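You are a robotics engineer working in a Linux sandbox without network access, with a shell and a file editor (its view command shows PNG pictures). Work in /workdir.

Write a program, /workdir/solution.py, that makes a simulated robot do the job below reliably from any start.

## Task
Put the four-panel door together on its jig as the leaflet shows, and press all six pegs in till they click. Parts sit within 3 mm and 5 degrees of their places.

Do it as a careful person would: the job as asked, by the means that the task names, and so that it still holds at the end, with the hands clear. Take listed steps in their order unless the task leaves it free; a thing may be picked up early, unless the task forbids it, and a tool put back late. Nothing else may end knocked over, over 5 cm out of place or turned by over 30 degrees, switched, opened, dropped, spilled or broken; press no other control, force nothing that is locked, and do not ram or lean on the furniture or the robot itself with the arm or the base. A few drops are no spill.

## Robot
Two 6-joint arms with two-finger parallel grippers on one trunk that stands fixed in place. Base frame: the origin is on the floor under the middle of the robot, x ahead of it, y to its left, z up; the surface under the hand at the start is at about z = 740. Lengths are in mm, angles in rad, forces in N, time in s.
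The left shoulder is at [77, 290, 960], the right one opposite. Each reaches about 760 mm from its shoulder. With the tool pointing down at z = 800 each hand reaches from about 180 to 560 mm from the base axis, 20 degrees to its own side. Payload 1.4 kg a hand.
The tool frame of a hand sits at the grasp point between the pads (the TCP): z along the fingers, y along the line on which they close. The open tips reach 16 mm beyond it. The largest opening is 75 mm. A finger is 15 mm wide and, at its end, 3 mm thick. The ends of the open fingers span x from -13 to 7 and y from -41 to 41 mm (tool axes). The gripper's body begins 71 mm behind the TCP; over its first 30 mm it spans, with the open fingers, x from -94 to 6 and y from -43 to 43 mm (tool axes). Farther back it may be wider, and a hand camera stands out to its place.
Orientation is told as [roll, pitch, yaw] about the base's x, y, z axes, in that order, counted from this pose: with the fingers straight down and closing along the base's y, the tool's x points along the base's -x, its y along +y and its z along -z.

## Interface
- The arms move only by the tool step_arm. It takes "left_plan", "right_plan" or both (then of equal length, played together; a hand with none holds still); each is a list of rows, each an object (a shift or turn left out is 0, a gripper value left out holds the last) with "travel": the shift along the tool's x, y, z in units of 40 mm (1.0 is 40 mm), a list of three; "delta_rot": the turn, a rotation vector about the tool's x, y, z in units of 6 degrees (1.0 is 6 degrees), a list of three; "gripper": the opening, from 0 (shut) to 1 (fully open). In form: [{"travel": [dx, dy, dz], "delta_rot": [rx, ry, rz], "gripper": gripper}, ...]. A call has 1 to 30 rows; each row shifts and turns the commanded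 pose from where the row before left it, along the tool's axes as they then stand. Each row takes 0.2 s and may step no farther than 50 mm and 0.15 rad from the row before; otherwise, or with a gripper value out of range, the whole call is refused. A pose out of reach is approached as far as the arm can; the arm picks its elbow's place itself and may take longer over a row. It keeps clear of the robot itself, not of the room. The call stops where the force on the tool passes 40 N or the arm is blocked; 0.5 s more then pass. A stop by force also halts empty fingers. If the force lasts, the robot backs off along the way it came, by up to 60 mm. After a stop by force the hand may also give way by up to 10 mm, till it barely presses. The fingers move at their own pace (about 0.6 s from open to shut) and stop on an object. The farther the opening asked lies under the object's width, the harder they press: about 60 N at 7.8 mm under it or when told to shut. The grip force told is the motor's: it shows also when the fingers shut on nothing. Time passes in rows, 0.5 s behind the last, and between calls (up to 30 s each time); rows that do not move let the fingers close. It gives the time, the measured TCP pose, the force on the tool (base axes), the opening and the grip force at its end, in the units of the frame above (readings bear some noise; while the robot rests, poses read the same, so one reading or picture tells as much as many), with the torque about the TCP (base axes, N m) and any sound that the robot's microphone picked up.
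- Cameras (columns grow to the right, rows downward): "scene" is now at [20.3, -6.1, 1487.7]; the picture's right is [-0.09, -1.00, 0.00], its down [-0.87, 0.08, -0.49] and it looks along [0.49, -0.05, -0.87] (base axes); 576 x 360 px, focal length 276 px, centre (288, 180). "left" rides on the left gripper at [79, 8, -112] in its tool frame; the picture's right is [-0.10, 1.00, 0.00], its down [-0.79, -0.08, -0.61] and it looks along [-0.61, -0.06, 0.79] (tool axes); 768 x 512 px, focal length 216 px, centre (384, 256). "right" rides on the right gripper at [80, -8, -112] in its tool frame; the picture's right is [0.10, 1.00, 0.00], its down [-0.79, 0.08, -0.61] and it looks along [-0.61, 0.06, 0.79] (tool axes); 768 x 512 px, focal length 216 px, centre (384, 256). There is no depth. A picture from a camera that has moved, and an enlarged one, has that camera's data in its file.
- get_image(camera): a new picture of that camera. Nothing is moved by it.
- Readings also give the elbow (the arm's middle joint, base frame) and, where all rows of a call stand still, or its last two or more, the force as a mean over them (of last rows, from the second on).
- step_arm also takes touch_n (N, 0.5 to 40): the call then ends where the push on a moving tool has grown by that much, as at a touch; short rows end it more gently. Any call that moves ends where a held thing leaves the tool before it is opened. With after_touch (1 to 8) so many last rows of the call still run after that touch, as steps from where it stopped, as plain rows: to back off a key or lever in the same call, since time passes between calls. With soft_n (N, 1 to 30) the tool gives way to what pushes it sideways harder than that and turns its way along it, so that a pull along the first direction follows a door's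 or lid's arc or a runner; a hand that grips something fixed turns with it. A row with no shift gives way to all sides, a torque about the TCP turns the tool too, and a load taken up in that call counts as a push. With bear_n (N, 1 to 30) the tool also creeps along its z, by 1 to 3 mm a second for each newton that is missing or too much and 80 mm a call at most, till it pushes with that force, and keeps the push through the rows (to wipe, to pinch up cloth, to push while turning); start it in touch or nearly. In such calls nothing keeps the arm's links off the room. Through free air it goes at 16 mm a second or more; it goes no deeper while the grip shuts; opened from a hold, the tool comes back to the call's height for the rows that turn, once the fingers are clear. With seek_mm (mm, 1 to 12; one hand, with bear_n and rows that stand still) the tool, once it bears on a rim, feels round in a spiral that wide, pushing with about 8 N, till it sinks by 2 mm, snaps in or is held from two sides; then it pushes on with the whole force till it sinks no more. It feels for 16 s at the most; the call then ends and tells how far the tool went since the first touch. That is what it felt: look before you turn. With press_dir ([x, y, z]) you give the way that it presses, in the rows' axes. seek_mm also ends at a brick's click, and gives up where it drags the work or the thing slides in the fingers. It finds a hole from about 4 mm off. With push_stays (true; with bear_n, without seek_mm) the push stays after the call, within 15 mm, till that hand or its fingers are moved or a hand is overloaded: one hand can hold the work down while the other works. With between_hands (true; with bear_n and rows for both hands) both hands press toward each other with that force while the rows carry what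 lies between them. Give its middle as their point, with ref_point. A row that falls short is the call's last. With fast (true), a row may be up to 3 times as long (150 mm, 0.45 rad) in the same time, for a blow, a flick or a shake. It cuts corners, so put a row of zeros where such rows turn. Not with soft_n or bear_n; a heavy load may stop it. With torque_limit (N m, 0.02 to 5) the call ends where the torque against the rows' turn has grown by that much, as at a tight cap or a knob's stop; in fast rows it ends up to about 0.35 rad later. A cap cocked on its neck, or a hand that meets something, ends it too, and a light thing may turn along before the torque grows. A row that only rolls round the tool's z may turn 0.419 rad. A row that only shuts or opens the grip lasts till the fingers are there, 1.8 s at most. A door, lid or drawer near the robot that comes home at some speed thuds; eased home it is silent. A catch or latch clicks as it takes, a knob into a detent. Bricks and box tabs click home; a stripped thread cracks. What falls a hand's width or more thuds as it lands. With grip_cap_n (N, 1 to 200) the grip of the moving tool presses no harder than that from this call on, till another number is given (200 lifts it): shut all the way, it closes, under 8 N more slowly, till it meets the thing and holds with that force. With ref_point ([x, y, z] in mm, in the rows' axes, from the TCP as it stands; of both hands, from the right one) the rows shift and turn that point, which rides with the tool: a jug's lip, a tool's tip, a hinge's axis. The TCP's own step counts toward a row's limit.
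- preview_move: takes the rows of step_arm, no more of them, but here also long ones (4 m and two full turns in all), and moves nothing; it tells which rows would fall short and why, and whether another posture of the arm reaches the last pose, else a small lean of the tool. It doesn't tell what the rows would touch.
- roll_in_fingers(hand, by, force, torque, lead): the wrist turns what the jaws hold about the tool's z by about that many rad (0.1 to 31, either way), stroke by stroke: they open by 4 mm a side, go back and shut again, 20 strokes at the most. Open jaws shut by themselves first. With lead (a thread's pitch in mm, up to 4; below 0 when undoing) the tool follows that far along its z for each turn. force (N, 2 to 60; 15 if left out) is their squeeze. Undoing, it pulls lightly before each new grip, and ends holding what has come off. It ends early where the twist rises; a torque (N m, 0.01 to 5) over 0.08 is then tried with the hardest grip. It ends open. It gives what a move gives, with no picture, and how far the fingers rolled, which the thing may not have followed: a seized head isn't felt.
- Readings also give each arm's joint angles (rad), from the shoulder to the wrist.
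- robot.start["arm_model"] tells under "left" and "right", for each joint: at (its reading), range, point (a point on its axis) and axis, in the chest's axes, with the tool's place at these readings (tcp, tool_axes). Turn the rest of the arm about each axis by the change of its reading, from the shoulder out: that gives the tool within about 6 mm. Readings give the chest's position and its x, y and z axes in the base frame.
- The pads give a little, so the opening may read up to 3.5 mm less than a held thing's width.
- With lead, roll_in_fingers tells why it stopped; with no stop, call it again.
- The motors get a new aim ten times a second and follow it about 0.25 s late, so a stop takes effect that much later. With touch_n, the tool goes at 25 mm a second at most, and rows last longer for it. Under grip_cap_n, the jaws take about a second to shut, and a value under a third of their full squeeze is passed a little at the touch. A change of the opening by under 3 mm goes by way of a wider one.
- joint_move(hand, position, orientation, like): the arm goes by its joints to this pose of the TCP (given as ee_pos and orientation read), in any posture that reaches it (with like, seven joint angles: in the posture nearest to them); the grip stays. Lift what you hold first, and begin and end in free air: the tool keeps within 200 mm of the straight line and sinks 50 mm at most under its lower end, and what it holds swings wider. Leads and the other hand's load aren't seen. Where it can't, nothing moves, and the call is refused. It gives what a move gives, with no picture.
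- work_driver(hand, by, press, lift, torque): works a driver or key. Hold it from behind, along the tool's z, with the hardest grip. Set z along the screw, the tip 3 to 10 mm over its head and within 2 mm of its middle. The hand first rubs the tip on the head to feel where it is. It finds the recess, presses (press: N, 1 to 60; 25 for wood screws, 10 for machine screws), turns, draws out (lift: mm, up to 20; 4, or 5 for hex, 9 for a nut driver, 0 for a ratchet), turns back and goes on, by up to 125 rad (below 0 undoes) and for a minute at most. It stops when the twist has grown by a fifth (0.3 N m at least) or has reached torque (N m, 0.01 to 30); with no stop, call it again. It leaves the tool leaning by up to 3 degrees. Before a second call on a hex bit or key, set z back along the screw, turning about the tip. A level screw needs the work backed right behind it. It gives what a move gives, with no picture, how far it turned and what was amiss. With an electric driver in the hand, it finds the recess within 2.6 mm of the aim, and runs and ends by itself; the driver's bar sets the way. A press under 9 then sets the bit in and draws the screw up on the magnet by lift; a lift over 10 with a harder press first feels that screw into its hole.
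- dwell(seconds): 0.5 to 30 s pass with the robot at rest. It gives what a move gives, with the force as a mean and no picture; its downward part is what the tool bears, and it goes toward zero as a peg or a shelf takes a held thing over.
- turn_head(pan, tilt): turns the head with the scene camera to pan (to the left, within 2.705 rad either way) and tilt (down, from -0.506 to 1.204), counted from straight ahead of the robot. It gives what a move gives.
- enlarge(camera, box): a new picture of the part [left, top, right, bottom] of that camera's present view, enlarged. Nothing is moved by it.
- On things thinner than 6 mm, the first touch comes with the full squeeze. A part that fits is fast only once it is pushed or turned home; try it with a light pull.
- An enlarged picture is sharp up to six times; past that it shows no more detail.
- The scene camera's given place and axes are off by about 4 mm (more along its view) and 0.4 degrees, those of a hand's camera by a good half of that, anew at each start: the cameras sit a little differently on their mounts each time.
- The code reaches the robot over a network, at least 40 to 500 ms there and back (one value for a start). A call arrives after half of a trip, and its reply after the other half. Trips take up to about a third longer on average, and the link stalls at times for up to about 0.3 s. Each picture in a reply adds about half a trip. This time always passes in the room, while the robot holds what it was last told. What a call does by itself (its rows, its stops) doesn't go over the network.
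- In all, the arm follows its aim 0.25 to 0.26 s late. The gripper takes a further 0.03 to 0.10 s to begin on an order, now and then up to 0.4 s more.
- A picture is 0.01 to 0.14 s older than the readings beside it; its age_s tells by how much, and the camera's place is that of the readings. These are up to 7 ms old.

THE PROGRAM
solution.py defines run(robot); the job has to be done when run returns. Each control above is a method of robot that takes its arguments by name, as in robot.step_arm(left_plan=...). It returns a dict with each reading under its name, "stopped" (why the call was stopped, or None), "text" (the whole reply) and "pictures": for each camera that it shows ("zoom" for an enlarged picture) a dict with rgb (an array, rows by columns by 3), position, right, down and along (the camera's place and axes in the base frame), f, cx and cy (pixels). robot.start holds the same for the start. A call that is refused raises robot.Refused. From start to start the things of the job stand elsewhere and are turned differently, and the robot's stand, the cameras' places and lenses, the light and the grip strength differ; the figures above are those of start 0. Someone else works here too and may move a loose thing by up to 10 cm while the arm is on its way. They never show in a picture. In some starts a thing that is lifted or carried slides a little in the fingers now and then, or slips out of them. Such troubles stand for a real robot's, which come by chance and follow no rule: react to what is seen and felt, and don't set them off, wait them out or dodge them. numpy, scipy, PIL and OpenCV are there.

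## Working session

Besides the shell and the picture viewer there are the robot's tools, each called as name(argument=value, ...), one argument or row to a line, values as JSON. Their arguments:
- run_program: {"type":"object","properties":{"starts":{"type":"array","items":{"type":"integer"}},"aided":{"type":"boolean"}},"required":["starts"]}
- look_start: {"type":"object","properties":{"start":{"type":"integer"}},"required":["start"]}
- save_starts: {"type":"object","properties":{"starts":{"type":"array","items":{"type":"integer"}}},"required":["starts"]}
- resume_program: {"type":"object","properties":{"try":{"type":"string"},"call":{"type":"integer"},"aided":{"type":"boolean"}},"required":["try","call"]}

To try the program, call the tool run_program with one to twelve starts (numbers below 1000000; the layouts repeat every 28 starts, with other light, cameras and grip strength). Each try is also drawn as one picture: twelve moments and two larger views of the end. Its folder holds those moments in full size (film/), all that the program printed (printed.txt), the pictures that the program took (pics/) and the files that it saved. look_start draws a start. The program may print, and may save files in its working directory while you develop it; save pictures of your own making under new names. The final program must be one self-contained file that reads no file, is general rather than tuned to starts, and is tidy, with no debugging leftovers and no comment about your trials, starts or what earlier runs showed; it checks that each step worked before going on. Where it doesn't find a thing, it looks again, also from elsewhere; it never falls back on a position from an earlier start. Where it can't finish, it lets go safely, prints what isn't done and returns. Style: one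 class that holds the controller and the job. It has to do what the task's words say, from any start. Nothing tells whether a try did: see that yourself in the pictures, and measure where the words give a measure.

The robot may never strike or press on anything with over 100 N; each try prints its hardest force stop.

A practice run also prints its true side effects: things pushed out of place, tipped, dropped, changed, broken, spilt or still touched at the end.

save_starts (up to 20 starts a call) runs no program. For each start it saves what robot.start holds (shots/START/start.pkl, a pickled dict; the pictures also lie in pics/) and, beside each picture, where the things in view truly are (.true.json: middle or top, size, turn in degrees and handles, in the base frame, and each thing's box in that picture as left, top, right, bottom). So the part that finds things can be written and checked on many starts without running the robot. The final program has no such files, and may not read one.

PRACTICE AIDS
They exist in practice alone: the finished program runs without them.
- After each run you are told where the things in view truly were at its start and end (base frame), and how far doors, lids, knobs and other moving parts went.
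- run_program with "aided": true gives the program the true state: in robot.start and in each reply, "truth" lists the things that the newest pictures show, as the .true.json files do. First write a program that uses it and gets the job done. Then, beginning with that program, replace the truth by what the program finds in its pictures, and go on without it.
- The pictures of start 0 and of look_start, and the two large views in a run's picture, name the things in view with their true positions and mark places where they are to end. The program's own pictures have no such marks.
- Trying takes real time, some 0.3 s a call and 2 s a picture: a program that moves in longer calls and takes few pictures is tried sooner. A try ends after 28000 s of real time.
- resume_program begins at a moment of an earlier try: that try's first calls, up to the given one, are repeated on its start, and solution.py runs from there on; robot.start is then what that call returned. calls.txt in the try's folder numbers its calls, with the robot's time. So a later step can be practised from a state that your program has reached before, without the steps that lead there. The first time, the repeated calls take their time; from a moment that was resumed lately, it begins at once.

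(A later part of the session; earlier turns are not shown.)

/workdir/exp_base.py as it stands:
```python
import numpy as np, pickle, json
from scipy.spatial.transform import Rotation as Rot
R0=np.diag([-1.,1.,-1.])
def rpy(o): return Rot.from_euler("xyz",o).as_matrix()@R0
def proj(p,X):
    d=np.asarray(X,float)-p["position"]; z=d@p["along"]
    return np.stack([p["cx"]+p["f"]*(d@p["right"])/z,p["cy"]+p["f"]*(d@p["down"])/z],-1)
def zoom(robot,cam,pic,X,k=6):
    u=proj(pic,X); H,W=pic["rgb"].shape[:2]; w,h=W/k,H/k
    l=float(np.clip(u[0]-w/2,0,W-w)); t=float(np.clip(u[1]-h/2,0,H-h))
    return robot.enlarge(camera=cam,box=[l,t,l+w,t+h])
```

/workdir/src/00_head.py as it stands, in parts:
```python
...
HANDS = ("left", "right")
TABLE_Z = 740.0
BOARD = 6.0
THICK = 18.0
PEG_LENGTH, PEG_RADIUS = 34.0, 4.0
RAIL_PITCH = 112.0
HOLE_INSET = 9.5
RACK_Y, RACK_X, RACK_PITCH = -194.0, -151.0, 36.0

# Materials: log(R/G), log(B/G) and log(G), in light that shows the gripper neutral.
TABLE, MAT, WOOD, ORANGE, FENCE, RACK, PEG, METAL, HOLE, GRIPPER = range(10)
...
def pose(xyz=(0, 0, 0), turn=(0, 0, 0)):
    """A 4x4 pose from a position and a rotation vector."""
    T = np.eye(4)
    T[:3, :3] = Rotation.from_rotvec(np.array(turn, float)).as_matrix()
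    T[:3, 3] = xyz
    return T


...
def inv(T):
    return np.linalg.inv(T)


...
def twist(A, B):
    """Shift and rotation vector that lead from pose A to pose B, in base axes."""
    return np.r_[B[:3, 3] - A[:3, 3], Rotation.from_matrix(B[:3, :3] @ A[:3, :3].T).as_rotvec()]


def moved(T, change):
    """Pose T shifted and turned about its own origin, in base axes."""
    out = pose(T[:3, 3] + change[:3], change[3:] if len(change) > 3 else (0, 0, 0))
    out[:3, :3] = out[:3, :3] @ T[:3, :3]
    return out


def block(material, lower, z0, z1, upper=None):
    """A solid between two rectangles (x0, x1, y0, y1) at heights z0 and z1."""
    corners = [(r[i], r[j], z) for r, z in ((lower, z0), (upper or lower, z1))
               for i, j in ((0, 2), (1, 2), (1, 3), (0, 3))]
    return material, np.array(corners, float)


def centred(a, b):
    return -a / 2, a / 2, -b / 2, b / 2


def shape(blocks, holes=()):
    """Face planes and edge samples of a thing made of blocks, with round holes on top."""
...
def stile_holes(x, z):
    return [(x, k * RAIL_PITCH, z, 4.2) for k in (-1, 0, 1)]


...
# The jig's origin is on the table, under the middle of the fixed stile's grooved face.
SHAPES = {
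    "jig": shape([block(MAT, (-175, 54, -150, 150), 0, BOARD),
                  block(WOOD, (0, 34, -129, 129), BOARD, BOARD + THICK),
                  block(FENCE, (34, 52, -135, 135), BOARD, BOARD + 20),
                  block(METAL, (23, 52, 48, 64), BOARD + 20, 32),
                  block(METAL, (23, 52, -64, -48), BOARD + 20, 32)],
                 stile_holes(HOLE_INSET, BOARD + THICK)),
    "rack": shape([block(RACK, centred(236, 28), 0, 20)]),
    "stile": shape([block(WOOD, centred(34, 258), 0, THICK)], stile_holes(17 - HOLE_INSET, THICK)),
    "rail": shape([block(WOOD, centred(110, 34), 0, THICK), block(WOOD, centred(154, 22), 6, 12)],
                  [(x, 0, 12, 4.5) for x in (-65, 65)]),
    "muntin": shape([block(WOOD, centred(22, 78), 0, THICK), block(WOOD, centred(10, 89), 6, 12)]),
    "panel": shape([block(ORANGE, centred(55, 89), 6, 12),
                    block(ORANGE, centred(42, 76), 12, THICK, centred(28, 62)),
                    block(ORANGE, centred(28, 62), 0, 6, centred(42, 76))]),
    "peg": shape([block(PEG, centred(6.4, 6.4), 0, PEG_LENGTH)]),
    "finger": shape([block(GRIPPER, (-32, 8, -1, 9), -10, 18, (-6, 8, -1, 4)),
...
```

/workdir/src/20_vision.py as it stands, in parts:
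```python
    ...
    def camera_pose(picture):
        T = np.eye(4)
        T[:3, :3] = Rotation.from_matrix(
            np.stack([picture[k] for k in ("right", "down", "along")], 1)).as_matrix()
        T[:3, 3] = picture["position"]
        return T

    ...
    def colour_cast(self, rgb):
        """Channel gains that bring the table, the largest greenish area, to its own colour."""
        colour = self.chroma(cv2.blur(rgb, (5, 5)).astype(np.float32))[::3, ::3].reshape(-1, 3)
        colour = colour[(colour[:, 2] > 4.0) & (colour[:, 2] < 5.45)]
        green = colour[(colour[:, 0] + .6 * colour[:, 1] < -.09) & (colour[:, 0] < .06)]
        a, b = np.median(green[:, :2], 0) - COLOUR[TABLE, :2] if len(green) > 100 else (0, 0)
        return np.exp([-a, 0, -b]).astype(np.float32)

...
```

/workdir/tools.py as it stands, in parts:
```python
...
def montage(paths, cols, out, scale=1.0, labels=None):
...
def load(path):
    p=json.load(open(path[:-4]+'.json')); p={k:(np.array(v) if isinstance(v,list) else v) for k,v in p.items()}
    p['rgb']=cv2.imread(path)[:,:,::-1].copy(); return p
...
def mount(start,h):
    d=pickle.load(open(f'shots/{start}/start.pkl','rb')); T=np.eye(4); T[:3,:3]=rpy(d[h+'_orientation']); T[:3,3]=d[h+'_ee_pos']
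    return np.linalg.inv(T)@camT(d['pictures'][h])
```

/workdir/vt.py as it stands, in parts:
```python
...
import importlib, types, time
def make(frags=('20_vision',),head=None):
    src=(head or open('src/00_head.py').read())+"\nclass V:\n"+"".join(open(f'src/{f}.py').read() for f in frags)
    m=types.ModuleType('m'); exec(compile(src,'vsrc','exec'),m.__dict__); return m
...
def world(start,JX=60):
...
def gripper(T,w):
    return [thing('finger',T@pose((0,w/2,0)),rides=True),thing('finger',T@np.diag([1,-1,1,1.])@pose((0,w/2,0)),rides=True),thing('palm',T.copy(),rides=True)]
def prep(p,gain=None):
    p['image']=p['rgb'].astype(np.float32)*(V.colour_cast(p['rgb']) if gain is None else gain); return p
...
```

```bash
cd /workdir; python3 - <<'E'
s=open('src/00_head.py').read()
a=s.index('SHAPES = {'); b=s.index('    "peg": shape(')
s=s[:a]+'''SHAPES = {
    "jig": shape([block(MAT, (-174, 54.5, -150, 150), 0, BOARD),
                  block(WOOD, (0, 34.1, -129, 129), BOARD, DOOR_TOP),
                  block(FENCE, (34.1, 52.5, -134.7, 134.7), BOARD, DOOR_TOP + .3),
                  block(METAL, (23.8, 51, 48.5, 63.5), DOOR_TOP + .3, 31.8),
                  block(METAL, (23.8, 51, -63.5, -48.5), DOOR_TOP + .3, 31.8)],
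                 stile_holes(HOLE_INSET, DOOR_TOP)),
    "rack": shape([block(RACK, centred(227.6, 27.7), 0, 15.2)]),
    "stile": shape([block(WOOD, centred(34.1, 258), 0, THICK)], stile_holes(17 - HOLE_INSET, THICK)),
    "rail": shape([block(WOOD, centred(109.2, 33.7), 0, THICK), block(WOOD, centred(153.4, 21.8), 6.6, 11.3)],
                  [(x, 0, 11.3, 4.4) for x in (-65, 65)]),
    "muntin": shape([block(WOOD, centred(21.7, 77), 0, THICK), block(WOOD, centred(9.3, 88.2), 6.6, 11.3)]),
    "panel": shape([block(ORANGE, centred(54.7, 88.5), 6.8, 11.2),
                    block(ORANGE, centred(41, 75), 11.2, THICK, centred(27, 60)),
                    block(ORANGE, centred(27, 60), 0, 6.8, centred(41, 75))]),
'''+s[b:]
s=s.replace('BOARD = 6.0\nTHICK = 18.0\n','BOARD, THICK = 8.0, 17.8\nDOOR_TOP = BOARD + THICK\n').replace('HOLE_INSET = 9.5','HOLE_INSET = 9.3').replace('z, 4.2) for k','z, 4.05) for k')
s=s.replace('''RACK_Y, RACK_X, RACK_PITCH = -194.0, -151.0, 36.0
''','''RACK_PITCH = 36.0

# The arms: shoulder offset, upper arm, forearm and its kink, wrist link, TCP from the wrist centre.
SHOULDER, UPPER_ARM, FOREARM, KINK, WRIST_LINK = 20.0, 264.0, 252.2, 0.2402, 74.0
TOOL = np.array([44.0, 0, 166.4])
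''')
open('src/00_head.py','w').write(s)
E
cat > src/30_kin.py <<'E'
    # ---------------------------------------------------------------- arm geometry

    @staticmethod
    def forward(arm, q):
        """TCP pose at joint angles q."""
        s = arm.side
        steps = (pose(arm.base, (0, 0, s * q[0])), pose((SHOULDER, 0, 0), (0, q[1], 0)),
                 pose((0, 0, UPPER_ARM), (0, q[2] - KINK, 0)), pose((0, 0, FOREARM), (0, q[3] + KINK, 0)),
                 pose((0, 0, WRIST_LINK), (s * (q[4] - np.pi / 2), 0, 0)), pose(turn=(0, 0, q[5])), pose(TOOL))
        return np.linalg.multi_dot(steps)

    @staticmethod
    def joints(arm, T):
        """Joint angles for a TCP pose, and how far (rad) they stay from the arm's limits."""
        s = arm.side
        wrist = T[:3, 3] - T[:3, :3] @ TOOL - arm.base
        azimuth = np.arctan2(wrist[1], wrist[0])
        c, n = np.cos(azimuth), np.sin(azimuth)
        R = np.array([[c, n, 0], [-n, c, 0], [0, 0, 1]]) @ T[:3, :3]
        lean = np.arctan2(R[0, 2], R[2, 2]) % (2 * np.pi)
        across = np.array([np.cos(lean), 0, -np.sin(lean)])
        out = np.hypot(wrist[0], wrist[1]) - SHOULDER - WRIST_LINK * np.sin(lean)
        up = wrist[2] - WRIST_LINK * np.cos(lean)
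        span = np.hypot(out, up)
        bend = np.arccos(np.clip((span ** 2 - UPPER_ARM ** 2 - FOREARM ** 2) / (2 * UPPER_ARM * FOREARM), -1, 1))
        lift = np.arctan2(out, up) - np.arctan2(FOREARM * np.sin(bend), UPPER_ARM + FOREARM * np.cos(bend))
        q = np.array([s * azimuth, lift, bend + KINK, lean - lift - bend - KINK,
                      np.arccos(np.clip(s * R[1, 2], -1, 1)), np.arctan2(-across @ R[:, 1], across @ R[:, 0])])
        room = min((q - arm.limits[:, 0]).min(), (arm.limits[:, 1] - q).min())
        return q, min(room, (UPPER_ARM + FOREARM - span) / 150)

E
cat >> vt.py <<'E'
def mkarm(h,start=0):
    am=pickle.load(open(f'shots/{start%28}/start.pkl','rb'))['arm_model'][h]
    return SimpleNamespace(side=-1 if h=='left' else 1,base=np.array([60,300 if h=='left' else -300,960.]),limits=np.delete(np.array(am['range']),2,0),at=np.delete(am['at'],2),tcp=am['tcp'])
E
sed -i "s/def make(frags=('20_vision',)/def make(frags=('20_vision','30_kin')/" vt.py
cat > t3.py <<'E'
from vt import *
np.set_printoptions(precision=1,suppress=True,linewidth=200)
for h in HANDS:
    a=mkarm(h); T=V.forward(a,a.at); print(T[:3,3],a.tcp,T[:3,:3].diagonal(),(V.joints(a,T)[0]-a.at)*1000)
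out=[]
for st,h,f,T,T2 in pickle.load(open('tmp/cal.pkl','rb')):
    if st==3: continue
    p=prep(load(f),V.colour_cast(load(f'shots/{st}/pics/000_{h}.png')['rgb'])); M=mount(st,h); W=world(st)
    r=V.fit([p],T2@M,[8,8,8,.05,.05,.05],W+gripper(T2,75),W,(6,3,2)); T2=r.camera@inv(M); a=mkarm(h)
    if W[0].found<.7*W[0].shown: continue
    q=V.joints(a,T)[0]; q2=V.joints(a,T2)[0]; out.append((st,h,q,T,T2))
    print(st,h[0],np.round(np.degrees(q)).astype(int),np.degrees(q2-q),twist(T,T2)[:3],round(W[0].found/W[0].shown,2))
pickle.dump(out,open('tmp/cal2.pkl','wb'))
E
python3 t3.py
```

```text
[330.3 173.6 959.2] [308.9, 135.8, -1.2] [-0.5  0.5 -1. ] [ 0. -0.  0. -0.  0.  0.]
[ 251.7 -473.4  958.1] [251.8, -473.4, -1.8] [-1.  1. -1.] [ 0.  0. -0.  0.  0.  0.]
0 l [ 32  42  64  72  91 -32] [ 0.1  1.1 -2.1  1.7  0.8  7.3] [1.8 6.5 1.1] 1.0
0 l [ 30  55  58  68  91 -30] [ 0.3  1.3 -2.4  2.2  0.8  7.3] [-0.1  5.5  0.9] 0.99
0 l [ 27  39  95  32  97 -27] [ 0.3  0.6 -1.1  1.7  0.4  7.5] [-1.6  5.6 -0.2] 0.98
0 l [ 38  48  76  32 107 -34] [ 0.2  0.4 -0.6  1.   0.5  7.8] [-1.1  6.7 -0.5] 0.91
0 l [ 39  55  60  44  86 -22] [-0.3  1.1 -1.7  2.   0.8  7.7] [ 3.7 10.4 -4.1] 0.94
0 l [42 50 74 57 89 48] [-0.5  2.  -3.5  2.9  0.5  7.8] [10.6  2.4 -0. ] 1.0
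0 l [ 29  49  74  58  90 -74] [ 0.3  1.2 -2.1  1.9  0.6  7.4] [-3.7  3.2 -0.4] 0.99
0 l [ 24  50  70  34 100 -21] [ 0.3  1.  -1.8  2.1  0.3  7.5] [-1.6  4.8 -1.7] 0.96
0 l [ 29  55  58  67  90 -29] [ 0.1  1.2 -2.2  1.9  0.8  7.5] [0.9 6.8 0.5] 0.99
0 l [ 32  29 100  53  90 -32] [ 0.1  0.8 -1.4  1.6  0.8  7.4] [1.3 7.  1. ] 0.99
0 r [32 42 64 72 89 32] [-0.1  4.2 -6.8  6.3  0.6 -1.4] [ 0.3 -4.   0.6] 0.99
0 r [30 55 58 67 89 30] [-0.1  4.5 -8.   7.4  0.6 -1.2] [-1.  -4.5  0.9] 0.98
0 r [27 39 96 32 97 26] [-0.1  3.1 -4.7  5.7  0.4 -1.2] [-2.  -3.7 -4. ] 0.9
0 r [ 38  48  77  32 107  35] [-0.4  3.1 -5.1  5.8  0.4 -1.8] [ 0.1 -7.1 -5.9] 0.89
0 r [39 55 60 44 86 22] [-0.7  4.1 -7.   7.2  0.8 -1.7] [  2.3 -11.4  -6.7] 0.89
0 r [ 42  49  75  56  90 -48] [-1.5  3.5 -6.1  6.8  0.3 -2.5] [  6.4 -12.4   0.9] 0.98
0 r [29 49 74 58 90 74] [-0.1  4.7 -7.8  7.   0.8 -1.4] [ 2.1 -2.9 -2.4] 0.94
0 r [ 24  50  70  33 101  21] [ 0.   4.6 -7.8  7.8  0.3 -1.1] [-1.6 -2.4 -7.5] 0.96
0 r [29 55 58 67 90 29] [-0.3  4.5 -8.   7.2  0.8 -1.4] [ 0.5 -6.3  0.3] 0.97
0 r [ 32  28 100  53  90  32] [-0.6  2.9 -4.   5.   0.8 -1.5] [ 1.2 -7.1  0.9] 0.99
6 l [ 32  43  64  74  89 -32] [ 0.5 -3.1  5.9 -5.9 -0.5 -0. ] [-2.1 -5.  -4.7] 0.98
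6 l [ 30  55  57  68  90 -30] [ 0.3 -3.2  6.7 -6.4 -0.6  0.2] [-1.4 -3.5 -4.7] 0.98
6 l [ 27  39  95  31  97 -26] [ 0.2 -1.6  3.4 -4.6 -0.7  0.4] [-0.4 -3.8 -1. ] 0.93
6 l [ 38  48  76  32 107 -34] [ 0.2 -1.7  4.  -4.8 -0.6  0.7] [-1.  -2.8 -0.8] 0.95
6 l [ 39  55  60  44  86 -22] [ 0.  -2.   4.7 -5.3 -0.2  0.5] [ 1.6 -1.9 -1.8] 0.93
6 l [42 49 75 56 90 48] [ 0.  -0.9  2.3 -3.7 -1.1  0.1] [ 1.7 -5.8 -4.2] 0.99
6 l [ 29  49  73  58  90 -74] [ 0.3 -2.2  4.8 -5.3 -0.7  0.2] [-1.9 -3.9 -3.1] 0.94
6 l [ 24  50  69  34 101 -21] [-0.1 -1.7  3.7 -4.4 -1.   0.8] [ 1.  -2.   0.6] 0.96
6 l [ 29  55  57  68  91 -29] [ 0.1 -3.1  6.5 -6.3 -0.4  0.3] [ 0.2 -2.3 -4.4] 0.98
6 l [ 32  29 100  52  91 -32] [ 0.2 -1.8  3.5 -4.6 -0.4  0. ] [-0.1 -2.9 -4.3] 0.97
6 r [32 42 64 72 89 31] [-0.4 -0.1  0.   0.9 -1.   0.6] [-2.8 -1.5  2. ] 0.99
6 r [30 55 58 68 89 30] [-0.5 -0.  -0.2  1.1 -1.   0.7] [-2.5 -2.   2.2] 0.98
6 r [27 38 96 31 97 26] [-0.6  0.2 -0.1  1.2 -1.3  0.5] [-3.8 -2.2 -1. ] 0.89
6 r [ 38  48  76  32 107  34] [-0.7 -0.1  0.7  0.5 -1.2  0.3] [-3.2 -5.3 -3.6] 0.92
6 r [39 55 60 44 86 22] [-1.  -0.1  0.5  1.1 -1.   0.3] [-0.9 -8.8 -1.9] 0.91
6 r [ 42  50  74  56  90 -48] [-1.8  1.2 -2.3  3.  -1.2 -0.3] [ 3.6 -9.6  0.9] 0.98
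6 r [29 49 74 58 90 74] [-0.2  0.5 -1.   1.3 -0.8  0.9] [-0.4  0.6  1.2] 0.94
6 r [ 24  50  70  34 101  22] [-0.6  0.7 -1.   1.9 -1.5  0.5] [-3.6 -2.  -3.3] 0.98
6 r [29 55 57 67 90 29] [-0.8 -0.1 -0.   1.  -0.8  0.6] [-1.1 -4.5  1.9] 0.97
6 r [ 32  28 100  52  90  32] [-0.9 -0.  -0.2  1.3 -0.8  0.5] [-1.8 -4.1  2. ] 0.99
9 l [ 32  42  64  73  90 -32] [-0.3 -0.3  1.1 -1.   0.6 -4.1] [ 1.9  0.3 -2.8] 0.96
9 l [ 30  55  58  68  90 -30] [-0.  -0.1  0.9 -0.8  0.6 -4.1] [ 0.3 -1.  -3.3] 0.96
9 l [ 27  39  96  31  97 -26] [-0.1  0.1  0.7 -0.7  0.3 -4. ] [-0.5 -0.6 -3.4] 0.87
9 l [ 38  48  76  32 107 -34] [-0.2  0.2  0.5 -0.6  0.2 -3.7] [ 0.6 -0.4 -3.6] 0.95
9 l [ 40  55  60  44  86 -22] [-0.3  0.2  0.5 -0.3  0.5 -4. ] [ 0.9  1.6 -3.5] 0.91
9 l [41 50 75 56 90 48] [-0.5  0.6 -0.3  0.1  0.4 -4.1] [-0.9  3.9 -2.9] 0.98
9 l [ 29  49  74  58  90 -74] [-0.1  0.5 -0.1 -0.3  0.6 -4. ] [ 4.1  0.1 -3.8] 0.92
9 l [ 24  51  69  33 101 -21] [-0.2  0.7 -0.7  0.4  0.  -4. ] [ 1.2 -1.2 -3.3] 0.95
9 l [ 30  55  57  67  90 -29] [-0.1 -0.1  0.8 -0.9  0.7 -4.1] [ 1.4 -1.  -3.1] 0.94
9 l [ 32  29 100  53  90 -32] [-0.3  0.   0.6 -0.7  0.6 -4. ] [ 1.2  0.2 -3.1] 0.98
9 r [32 42 64 73 89 32] [-1.3  3.3 -4.3  4.8  0.   3.5] [ 1.4 -7.3 -3.2] 0.97
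9 r [30 55 57 68 89 30] [-1.3  4.  -6.1  6.1 -0.   3.6] [ 1.1 -8.  -2.8] 0.92
9 r [27 39 95 32 97 26] [-1.5  2.8 -3.3  4.5 -0.6  3.1] [-1.  -8.8 -7.1] 0.88
9 r [39 55 59 44 86 22] [-1.8  3.6 -5.   6.1 -0.2  3. ] [  2.5 -15.7 -10.4] 0.89
9 r [29 49 74 59 90 74] [-1.6  3.6 -5.   5.2  0.2  3.3] [  5.9 -10.3  -5.4] 0.93
9 r [ 24  50  70  33 101  21] [-1.2  4.4 -7.   7.  -0.9  3.5] [  0.3  -6.3 -10.4] 0.95
9 r [30 55 58 67 91 29] [-1.4  4.  -6.2  6.1  0.2  3.5] [ 2.2 -9.6 -3. ] 0.93
9 r [ 32  28 100  53  90  32] [-2.1  2.5 -2.4  3.9  0.2  3. ] [  1.8 -11.6  -2.9] 0.99
```

```bash
cd /workdir; python3 - <<'E'
s=open('src/30_kin.py').read()
s=s.replace("pose(turn=(0, 0, q[5]))","pose(turn=(0, 0, s * q[5]))").replace("np.arctan2(-across @ R[:, 1], across @ R[:, 0])])","s * np.arctan2(-across @ R[:, 1], across @ R[:, 0])])")
open('src/30_kin.py','w').write(s)
E
cat > t4.py <<'E'
from vt import *
from scipy.optimize import least_squares
np.set_printoptions(precision=1,suppress=True,linewidth=200)
out=pickle.load(open('tmp/cal2.pkl','rb'))
for st in(0,6,9):
  for h in HANDS:
    a=mkarm(h); D=[(V.joints(a,T)[0],T2) for s,hh,q,T,T2 in out if s==st and hh==h]
    sc=np.r_[[4]*3,[.06]*3,[.01]*6,[1]*3,[.01]*3]
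    def pred(x,q):
        x=x*sc; dq=x[6:12].copy(); dq[1]+=x[15]*np.sin(q[1]); dq[2]+=x[16]*np.sin(q[1]+q[2]); dq[3]+=x[17]*np.sin(q[1]+q[2]+q[3])
        return pose(x[12:15])@V.forward(a,q+dq)@pose(x[:3],x[3:6])
    f=lambda x:np.r_[np.concatenate([twist(pred(x,q),T2)/[.5,.5,.5,.003,.003,.003] for q,T2 in D]),x]
    x=least_squares(f,np.zeros(18)).x; R=np.array([twist(pred(x,q),T2) for q,T2 in D]); y=x*sc
    print(st,h,'E',y[:3],np.degrees(y[3:6]),'dq',np.degrees(y[6:12]),'B',y[12:15],'sag',np.degrees(y[15:]),'rms',R[:,:3].std(0).round(2).tolist(),np.degrees(R[:,3:]).std(0).round(2).tolist())
E
python3 t4.py
```

```text
0 left E [ 1.9  6.7 -5. ] [0.2 0.  7.2] dq [ 0.2  0.8 -0.1  0.6  0.8 -0.3] B [ 4.3 -2.4 -0.3] sag [ 0.  -0.3  0. ] rms [0.6, 1.04, 0.74] [0.17, 0.21, 0.23]
0 right E [ 3.7  0.8 -3.6] [-0.2  0.3 -1.4] dq [-0.3  1.8 -0.7  3.4  0.9 -0. ] B [10.9  2.8  0.4] sag [-0.4 -0.7  0. ] rms [0.84, 1.6, 0.73] [0.24, 0.31, 0.19]
6 left E [1.  2.5 3. ] [ 0.3 -0.5  0.4] dq [-0.  -1.   0.4 -2.5 -0.7 -0.1] B [-4.1 -0.8 -1. ] sag [0.3 0.8 0.6] rms [0.91, 1.0, 0.5] [0.21, 0.2, 0.18]
6 right E [ 5.   0.  -3.1] [-0.6  0.   0.7] dq [-0.4  0.6 -0.1  1.1 -0.5  0. ] B [5.4 0.3 0. ] sag [-0.2 -0.3  0.5] rms [0.63, 1.36, 0.26] [0.16, 0.21, 0.17]
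9 left E [ 0.8 -3.2  0.1] [ 0.3 -0.1 -4.1] dq [ 0.   0.2  0.4 -0.1  0.7  0.2] B [ 2.   0.8 -0.7] sag [ 0.  -0.3  0.3] rms [0.57, 0.74, 0.28] [0.11, 0.19, 0.16]
9 right E [ 0.1  4.7 -2.3] [-0.6  0.8  4.1] dq [-0.6  1.4  0.1  2.8  0.8  0.2] B [ 9.3 -2.1 -0.5] sag [-0.3 -0.4  0.1] rms [0.93, 2.14, 0.86] [0.26, 0.29, 0.21]
```

```bash
cd /workdir
cat > src/10_init.py <<'E'
class DoorAssembly:
    """Controller and job."""

    def __init__(self, robot):
        self.robot = robot
        self.things = []
        self.arms = {}
        for name in HANDS:
            model = robot.start["arm_model"][name]
            self.arms[name] = SimpleNamespace(
                name=name, side=1 if name == "right" else -1, limits=np.delete(model["range"], 2, 0),
                base=np.r_[model["point"][0][:2], 0] + robot.start["chest position"],
                looks=[], travelled=0.0, read=None, held=None, grasp=None)
        self.note(robot.start)
        self.gains = {name: self.colour_cast(p["rgb"]) for name, p in robot.start["pictures"].items()}
        for arm in self.arms.values():
            arm.command = arm.read.copy()
            arm.mount = inv(arm.read) @ self.camera_pose(robot.start["pictures"][arm.name])

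    def note(self, reply):
        """Take over the readings of a reply."""
        for name, arm in self.arms.items():
            read = pose(reply[name + "_ee_pos"])
            read[:3, :3] = Rotation.from_euler("xyz", reply[name + "_orientation"]).as_matrix() @ DOWN[:3, :3]
            if arm.read is not None:
                arm.travelled += np.linalg.norm(twist(arm.read, read) * LEVER)
            arm.read = read
            arm.width = reply[name + "_gripper_width"]
            arm.force = np.array(reply[name + "_wrist_force"])
        return reply

    def play(self, arm, poses, grip=None, **options):
        """Send commanded poses, one a row. Returns the reply of the last call."""
        rows, last = [], arm.command
        for T in poses:
            step = inv(last) @ T
            rows.append({"travel": (step[:3, 3] / 40).tolist(),
                         "delta_rot": (Rotation.from_matrix(step[:3, :3]).as_rotvec(degrees=True) / 6).tolist()})
            last = T
        if grip is not None:
            rows[0]["gripper"] = float(np.clip(grip / 75, 0, 1))
        for k in range(0, len(rows), 30):
            reply = self.note(self.robot.step_arm(**{arm.name + "_plan": rows[k:k + 30]}, **options))
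            if reply["stopped"]:
                arm.command = arm.read.copy()
                return reply
        arm.command = last
        return reply

E
python3 - <<'E'
s=open('/workdir/src/00_head.py').read()
s=s.replace('''TOOL = np.array([44.0, 0, 166.4])
''','''TOOL = np.array([44.0, 0, 166.4])
DOWN = np.diag([-1.0, 1, -1, 1])
LEVER = np.array([1, 1, 1, 150, 150, 150])
''')
open('/workdir/src/00_head.py','w').write(s)
E
cat > build.py <<'E'
import sys,glob
s="".join(open(f).read()+("\n\n" if '00_' in f else "") for f in sorted(glob.glob('src/[0-8]*.py')))
tail=open(sys.argv[1]).read() if len(sys.argv)>1 else open('src/90_run.py').read()
open('solution.py','w').write(s.rstrip('\n')+"\n\n\n"+tail)
compile(open('solution.py').read(),'solution.py','exec')
E
mkdir -p exp; cat > exp/e1.py <<'E'
import pickle,os,time
def run(robot):
    print(os.getcwd(),os.cpu_count(),os.path.exists('/workdir/vt.py'))
    c=DoorAssembly(robot); a=c.arms["left"]; log=[]
    rng=np.random.default_rng(0)
    T=pose((450,60,880),(0,-.3,0))@DOWN
    c.note(robot.joint_move(hand="left",position=[450,60,880],orientation=[0,-.3,0])); a.command=T
    q0=c.joints(a,T)[0]; qc=q0.copy()
    def go(qs,tag):
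        qb=c.joints(a,a.read)[0]
        r=c.play(a,[c.forward(a,q) for q in qs])
        log.append((tag,qb,np.array(qs),c.joints(a,a.read)[0],a.force,r["left_moment"],r["time_s"]))
    for i in range(70):
        q=c.joints(a,a.read)[0]
        go([q+rng.uniform(0.002,.035,6)*np.sign(rng.normal(size=6)-(q-q0)*20)],"step")
    for i in range(70):
        q=c.joints(a,a.read)[0]
        go([q+rng.uniform(0.002,.035,6)*np.sign(rng.normal(size=6)-(q-q0)*20),q],"pulse")
    for i in range(16):
        d=np.array([1,-1,-1,-1,1,1])*.025*(1 if i<8 else -1); e=rng.uniform(-.004,.004,6)
        go([q0+e+d*k for k in (.5,1,1,.66,.33,0)],"approach")
    pickle.dump(log,open("log.pkl","wb"))
E
python3 build.py exp/e1.py
```

```text
(no output)
```

run_program(
  starts=[0,1],
)

```text
start 0: the program ran to its end; ended at 157 s after 157 calls; force stops 0; side effects: none; picture: runs/009_start0/film.png
truly, at the start (base frame, mm): end rail middle [548.0, 275.0, 749.0], turned -92.0 degrees; lock rail middle [536.0, 481.0, 749.0], turned 36.0 degrees; end rail middle [492.0, 341.0, 749.0], turned -97.0 degrees; short muntin middle [692.0, -32.0, 749.0], turned 122.0 degrees; raised panel middle [233.0, -219.0, 749.0], turned 17.0 degrees; raised panel middle [598.0, -354.0, 749.0], turned -12.0 degrees; short muntin middle [457.0, -273.0, 749.0], turned -28.0 degrees; raised panel middle [303.0, -329.0, 749.0], turned 56.0 degrees; raised panel middle [614.0, -509.0, 749.0], turned 23.0 degrees; loose door stile middle [511.0, 199.0, 749.0], turned 180.0 degrees; walnut peg middle [406.0, -194.0, 761.0], turned -90.0 degrees; walnut peg middle [442.0, -194.0, 761.0], turned -90.0 degrees; walnut peg middle [478.0, -194.0, 761.0], turned -90.0 degrees;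 walnut peg middle [514.0, -194.0, 761.0], turned -90.0 degrees; door jig middle [497.0, 0.0, 756.0], turned -90.0 degrees
truly, at the end (base frame, mm): end rail middle [548.0, 275.0, 749.0], turned -92.0 degrees; lock rail middle [536.0, 481.0, 749.0], turned 36.0 degrees; end rail middle [492.0, 341.0, 749.0], turned -97.0 degrees; short muntin middle [692.0, -32.0, 749.0], turned 122.0 degrees; raised panel middle [233.0, -219.0, 749.0], turned 17.0 degrees; raised panel middle [598.0, -354.0, 749.0], turned -12.0 degrees; short muntin middle [457.0, -273.0, 749.0], turned -28.0 degrees; raised panel middle [303.0, -329.0, 749.0], turned 56.0 degrees; raised panel middle [614.0, -509.0, 749.0], turned 23.0 degrees; loose door stile middle [511.0, 199.0, 749.0], turned 180.0 degrees; walnut peg middle [406.0, -194.0, 761.0], turned -90.0 degrees; walnut peg middle [442.0, -194.0, 761.0], turned -90.0 degrees; walnut peg middle [478.0, -194.0, 761.0], turned -90.0 degrees; walnut peg middle [514.0, -194.0, 761.0], turned -90.0 degrees; door jig middle [497.0, 0.0, 756.0], turned -90.0 degrees; door leaflet middle [761.0, 267.0, 873.0], turned -91.0 degrees
/workdir/runs/009_start0 2 True

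start 1: the program ran to its end; ended at 220 s after 157 calls; force stops 0; side effects: none; picture: runs/009_start1/film.png
truly, at the start (base frame, mm): end rail middle [486.0, 219.0, 749.0], turned 81.0 degrees; lock rail middle [290.0, 337.0, 749.0], turned -123.0 degrees; end rail middle [568.0, 284.0, 749.0], turned 94.0 degrees; short muntin middle [422.0, -498.0, 749.0], turned -12.0 degrees; raised panel middle [502.0, -408.0, 749.0], turned -5.0 degrees; raised panel middle [622.0, -303.0, 749.0], turned 14.0 degrees; short muntin middle [671.0, -64.0, 749.0], turned 80.0 degrees; raised panel middle [353.0, -377.0, 749.0], turned -69.0 degrees; raised panel middle [656.0, -540.0, 749.0], turned 28.0 degrees; loose door stile middle [511.0, 149.0, 749.0], turned 180.0 degrees; walnut peg middle [406.0, -244.0, 761.0], turned -90.0 degrees; walnut peg middle [442.0, -244.0, 761.0], turned -90.0 degrees; walnut peg middle [478.0, -244.0, 761.0], turned -90.0 degrees; walnut peg middle [514.0, -244.0, 761.0], turned -90.0 degrees; walnut peg middle [550.0, -244.0, 761.0], turned -90.0 degrees; walnut peg middle [586.0, -244.0, 761.0], turned -90.0 degrees
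truly, at the end (base frame, mm): end rail middle [486.0, 219.0, 749.0], turned 81.0 degrees; lock rail middle [290.0, 337.0, 749.0], turned -123.0 degrees; end rail middle [568.0, 284.0, 749.0], turned 94.0 degrees; short muntin middle [422.0, -498.0, 749.0], turned -12.0 degrees; raised panel middle [502.0, -408.0, 749.0], turned -5.0 degrees; raised panel middle [622.0, -303.0, 749.0], turned 14.0 degrees; short muntin middle [671.0, -64.0, 749.0], turned 80.0 degrees; raised panel middle [353.0, -377.0, 749.0], turned -69.0 degrees; raised panel middle [656.0, -540.0, 749.0], turned 28.0 degrees; loose door stile middle [511.0, 149.0, 749.0], turned 180.0 degrees; walnut peg middle [406.0, -244.0, 761.0], turned -90.0 degrees; walnut peg middle [442.0, -244.0, 761.0], turned -90.0 degrees; walnut peg middle [478.0, -244.0, 761.0], turned -90.0 degrees; walnut peg middle [514.0, -244.0, 761.0], turned -90.0 degrees; walnut peg middle [550.0, -244.0, 761.0], turned -90.0 degrees; walnut peg middle [586.0, -244.0, 761.0], turned -90.0 degrees
/workdir/runs/009_start1 2 True
```

```bash
cd /workdir; cat runs/009*/printed.txt; python3 -c "import matplotlib" ; cat > plot.py <<'E'
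import numpy as np, cv2
def scatter(sets,xr,yr,title='',size=(300,260),line=False):
    im=np.full((size[1],size[0],3),255,np.uint8)
    f=lambda x,y:(int((x-xr[0])/(xr[1]-xr[0])*size[0]),int((yr[1]-y)/(yr[1]-yr[0])*size[1]))
    for r,ax in((xr,0),(yr,1)):
        st=10**np.floor(np.log10((r[1]-r[0])/2.5))
        for v in np.arange(np.ceil(r[0]/st),r[1]/st)*st:
            p,q=(f(v,yr[0]),f(v,yr[1])) if ax==0 else (f(xr[0],v),f(xr[1],v))
            cv2.line(im,p,q,(120,)*3 if abs(v)<1e-9 else (225,)*3,1)
    cols=[(255,0,0),(0,0,255),(0,160,0),(0,160,200),(160,0,160),(0,0,0)]
    for k,(x,y) in enumerate(sets):
        P=[f(a,b) for a,b in zip(x,y)]
        for p in P: cv2.circle(im,p,2,cols[k%6],-1)
        if line: cv2.polylines(im,[np.array(P,np.int32)],False,cols[k%6])
    cv2.putText(im,title,(4,12),0,.45,(0,0,0),1); cv2.rectangle(im,(0,0),(size[0]-1,size[1]-1),(0,0,0))
    return im
E
python3 -c "
from tools import *; from plot import *
np.set_printoptions(precision=1,suppress=True,linewidth=200)
L=[pickle.load(open(f,'rb')) for f in sorted(glob.glob('runs/009*/log.pkl'))]
ims=[]
for tag in('step','pulse'):
  for j in range(6):
    ims.append(scatter([([1e3*(l[2][0][j]-l[1][j]) for l in log if l[0]==tag],[1e3*(l[3][j]-l[1][j]) for l in log if l[0]==tag]) for log in L],(-37,37),(-37,37),f'{tag} j{j+1} moved vs asked mrad'))
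montage(ims,6,'tmp/m1.png')
for log in L:
    A=np.array([1e3*(l[3]-l[2][-1]) for l in log if l[0]=='approach']); print(A[:8].mean(0),A[:8].std(0),A[8:].mean(0),A[8:].std(0))
"
```

```text
/workdir/runs/009_start0 2 True
/workdir/runs/009_start1 2 True
[ 5.  -3.  -8.6 -9.1 10.   7.5] [1.1 2.7 4.9 3.8 2.  2.7] [-3.4 11.3  7.1  7.6 -6.1 -8.4] [1.6 3.  2.9 1.9 1.7 3.5]
[ 5.6 -3.5 -8.9 -5.9  8.   6.8] [1.5 4.1 4.7 2.6 1.2 1.8] [-4.4 13.2  1.9 11.9 -6.8 -6.3] [1.4 4.3 4.3 2.9 1.9 3.1]Traceback (most recent call last):
  File "<string>", line 1, in <module>
    import matplotlib
ModuleNotFoundError: No module named 'matplotlib'
```

View /workdir/tmp/m1.png

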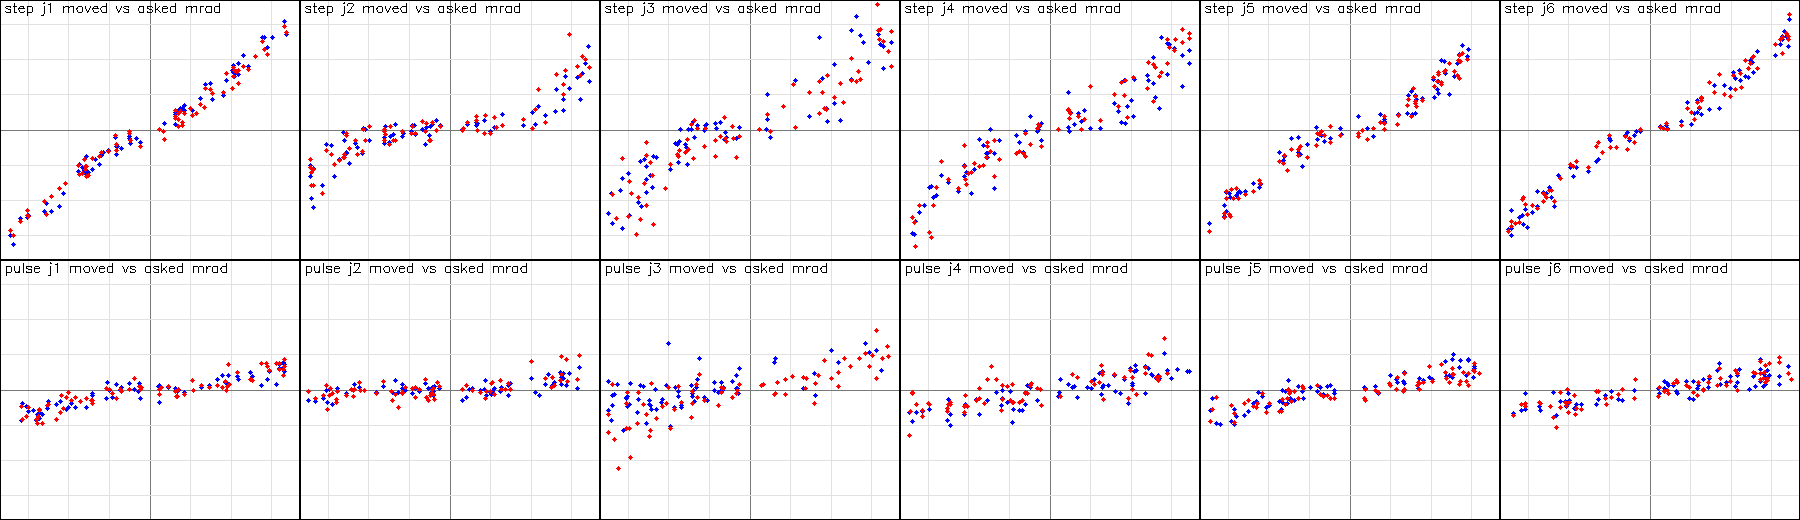

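```bash
cd /workdir
cat > exp/e2.py <<'E'
import pickle,os,time
def run(robot):
    np.set_printoptions(precision=1,suppress=True,linewidth=200)
    c=DoorAssembly(robot); a=c.arms["left"]; log=[]
    rng=np.random.default_rng(0)
    T=pose((450,60,880),(0,-.3,0))@DOWN
    c.note(robot.joint_move(hand="left",position=[450,60,880],orientation=[0,-.3,0])); a.command=T
    band=np.array([5,15,8,8,8,6])*1e-3
    for mode in ("plain","tanh","tanh2"):
        E=[]
        for i in range(8):
            G=moved(T,np.r_[rng.uniform(-15,15,3),rng.uniform(-.05,.05,3)]); qg=c.joints(a,G)[0]
            c.play(a,[G]); e=[twist(G,a.read)]
            for k in range(5):
                q=c.joints(a,a.read)[0]; d=qg-q
                if mode=="plain": cmd=c.joints(a,a.command)[0]+d
                elif mode=="tanh": cmd=qg+band*np.tanh(d/.004)
                else: cmd=c.joints(a,a.command)[0]+d; lag=cmd-qg; cmd=qg+lag+(band*np.sign(d)-lag)*np.tanh(abs(d)/.008)
                r=c.play(a,[c.forward(a,cmd)]); e.append(twist(G,a.read))
            r=c.play(a,[a.command]); e.append(twist(G,a.read))
            E.append(e)
        E=np.array(E); print(mode,np.sqrt((E[...,:3]**2).mean(0)).T,np.degrees(np.sqrt((E[...,3:]**2).mean((0,2)))).round(2).tolist())
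    # stiffness: press shut fingers on the board
    def line(G,n,**k): 
        d=twist(a.command,G); S=a.command.copy(); return c.play(a,[moved(S,d*(i+1)/n) for i in range(n)],**k)
    G=pose((450,60,785),(0,-.3,0))@DOWN; line(G,6,grip=0); c.play(a,[a.command]*3)
    def shot(tag):
        p=robot.get_image(camera="left")["pictures"]["left"]; log.append((tag,p,a.read.copy(),a.command.copy(),a.force))
    for i in range(14):
        r=line(moved(a.command,[0,0,-6]),2); print(a.command[:3,3],a.read[:3,3],a.force,r["stopped"])
        if i%2==1: shot("down")
        if r["stopped"]: break
    G=pose((500,60,800),(0,-.3,0))@DOWN; line(G,6)
    r=line(moved(a.command,[0,0,-50]),10,touch_n=3); print(r["text"][:300]); shot("touch")
    for i in range(2):
        r=c.play(a,[a.command]*2); print(a.read[:3,3],a.force)
    line(moved(a.command,[0,0,9]),2);print(a.read[:3,3],a.force)
    for i in range(14):
        r=line(moved(a.command,[8,0,0]),2); print(a.command[:3,3],a.read[:3,3],a.force,r["stopped"])
        if i%2==1: shot("fwd")
        if r["stopped"]: print(r["text"][:300]); break
    line(moved(a.command,[-30,0,30]),4)
    pickle.dump((a.mount,log),open("log.pkl","wb"))
E
python3 build.py exp/e2.py
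```

```text
(no output)
```

run_program(
  starts=[0],
)

```text
start 0: the program ran to its end; ended at 175 s after 220 calls; force stops 0; side effects: none; picture: runs/010_start0/film.png
truly, at the start (base frame, mm): end rail middle [548.0, 275.0, 749.0], turned -92.0 degrees; lock rail middle [536.0, 481.0, 749.0], turned 36.0 degrees; end rail middle [492.0, 341.0, 749.0], turned -97.0 degrees; short muntin middle [692.0, -32.0, 749.0], turned 122.0 degrees; raised panel middle [233.0, -219.0, 749.0], turned 17.0 degrees; raised panel middle [598.0, -354.0, 749.0], turned -12.0 degrees; short muntin middle [457.0, -273.0, 749.0], turned -28.0 degrees; raised panel middle [303.0, -329.0, 749.0], turned 56.0 degrees; raised panel middle [614.0, -509.0, 749.0], turned 23.0 degrees; loose door stile middle [511.0, 199.0, 749.0], turned 180.0 degrees; walnut peg middle [406.0, -194.0, 761.0], turned -90.0 degrees; walnut peg middle [442.0, -194.0, 761.0], turned -90.0 degrees; walnut peg middle [478.0, -194.0, 761.0], turned -90.0 degrees; walnut peg middle [514.0, -194.0, 761.0], turned -90.0 degrees; door jig middle [497.0, 0.0, 756.0], turned -90.0 degrees
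truly, at the end (base frame, mm): end rail middle [548.0, 275.0, 749.0], turned -92.0 degrees; lock rail middle [536.0, 481.0, 749.0], turned 36.0 degrees; end rail middle [492.0, 341.0, 749.0], turned -97.0 degrees; short muntin middle [692.0, -32.0, 749.0], turned 122.0 degrees; raised panel middle [233.0, -219.0, 749.0], turned 17.0 degrees; raised panel middle [598.0, -354.0, 749.0], turned -12.0 degrees; short muntin middle [457.0, -273.0, 749.0], turned -28.0 degrees; raised panel middle [303.0, -329.0, 749.0], turned 56.0 degrees; raised panel middle [614.0, -509.0, 749.0], turned 23.0 degrees; loose door stile middle [511.0, 199.0, 749.0], turned 180.0 degrees; walnut peg middle [406.0, -194.0, 761.0], turned -90.0 degrees; walnut peg middle [442.0, -194.0, 761.0], turned -90.0 degrees; walnut peg middle [514.0, -194.0, 761.0], turned -90.0 degrees; walnut peg middle [550.0, -194.0, 761.0], turned -90.0 degrees; walnut peg middle [586.0, -194.0, 761.0], turned -90.0 degrees; door jig middle [497.0, 0.0, 756.0], turned -90.0 degrees
.  1.6 0.6 0.5]
 [2.  0.5 0.7 1.4 1.  0.6 0.5]
 [5.8 1.2 0.9 0.9 1.1 1.2 1.3]] [0.64, 0.16, 0.2, 0.3, 0.23, 0.13, 0.13]
tanh [[1.8 1.  1.  0.7 0.8 0.6 0.4]
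 [1.9 0.9 0.6 0.9 0.5 1.  0.8]
 [6.1 1.8 1.6 1.6 1.6 1.6 1.5]] [0.65, 0.27, 0.22, 0.2, 0.19, 0.18, 0.17]
tanh2 [[2.  1.2 1.1 0.7 0.6 0.5 0.5]
 [1.6 0.9 0.6 0.7 0.5 0.6 0.6]
 [5.8 2.5 1.7 1.4 1.4 1.  1. ]] [0.74, 0.3, 0.21, 0.15, 0.15, 0.12, 0.12]
[450.  60. 779.] [451.4  58.2 786.2] [-0.3 -0.4  0.4] None
[450.  60. 773.] [451.9  58.2 780.7] [ 0.4  0.  -0.3] None
[450.  60. 767.] [451.9  57.5 774.6] [ 0.3  0.2 -0.5] None
[450.  60. 761.] [452.   57.8 769.1] [0.4 0.2 1. ] None
[450.  60. 755.] [452.   57.4 767.5] [-0.4  1.1  4.6] None
[450.  60. 749.] [452.   57.1 767.3] [0.2 0.2 7.2] None
[450.  60. 743.] [452.2  57.7 766.8] [-1.4  1.2  9.4] None
[450.  60. 737.] [452.   57.2 766.3] [-2.8  1.2 13.3] None
[450.  60. 731.] [452.1  57.4 765.9] [-3.7  2.6 15.3] None
[450.  60. 725.] [452.2  57.2 765.4] [-5.6  2.9 17.4] None
[450.  60. 719.] [452.1  57.1 765.1] [-5.3  3.1 19.2] None
[450.  60. 713.] [452.   57.1 764.6] [-7.3  3.6 22.4] None
[450.  60. 707.] [452.3  57.5 764.2] [-7.9  4.2 25.4] None
[450.  60. 701.] [452.4  57.  763.6] [-8.9  4.1 29.1] None
time_s: 156.6
left_ee_pos: [497.6, 56.3, 798.8]
left_orientation: [-0.012, -0.302, 0.005]
left_wrist_force: [-0.2, 0.4, -0.6]
left_moment: [0.0, -0.02, 0.02]
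left_gripper_width: 0.2
left_grip_force: 45.9
left_joint angles: [0.511, 0.935, 0.0, 1.175, 0.759, 1.709, 0.497]
left_elbow: [263.4, 185.9, 11
[497.6  56.3 798.8] [-0.2  0.  -0.3]
[497.6  56.3 798.8] [ 0.1 -0.2  0.3]
[495.8  57.3 801. ] [-0.1  0.1  0.1]
[505.6  56.3 807.8] [508.8  52.5 816.8] [-2.7  1.4  0. ] None
[513.6  56.3 807.8] [515.3  53.6 815.1] [-2.3  1.5  0.9] None
[521.6  56.3 807.8] [524.1  53.9 815.5] [-3.1  1.4 -0.4] None
[529.6  56.3 807.8] [533.   54.  815.9] [-3.1  0.7 -0.4] None
[537.6  56.3 807.8] [541.7  54.3 816.7] [ 0.  -0.2 -0.1] None
[545.6  56.3 807.8] [549.   55.  816.2] [-3.4  1.6  0. ] None
[553.6  56.3 807.8] [556.9  54.2 815.7] [-4.7  1.4 -0.2] None
[561.6  56.3 807.8] [558.9  57.3 806.3] [-2.   1.6  0. ] None
[569.6  56.3 807.8] [560.8  56.5 809.5] [-0.8 -0.4  0.2] None
[577.6  56.3 807.8] [562.2  57.1 811.3] [-0.7  0.   0.2] None
[585.6  56.3 807.8] [562.6  58.1 811.1] [ 0.   0.  -0.1] None
[593.6  56.3 807.8] [562.8  58.6 811.5] [ 0.5  0.1 -0.4] None
[601.6  56.3 807.8] [562.7  58.7 811.2] [0.3 0.1 1.4] None
[609.6  56.3 807.8] [563.5  60.3 811.1] [ 0.2 -0.6 -0.4] None
```

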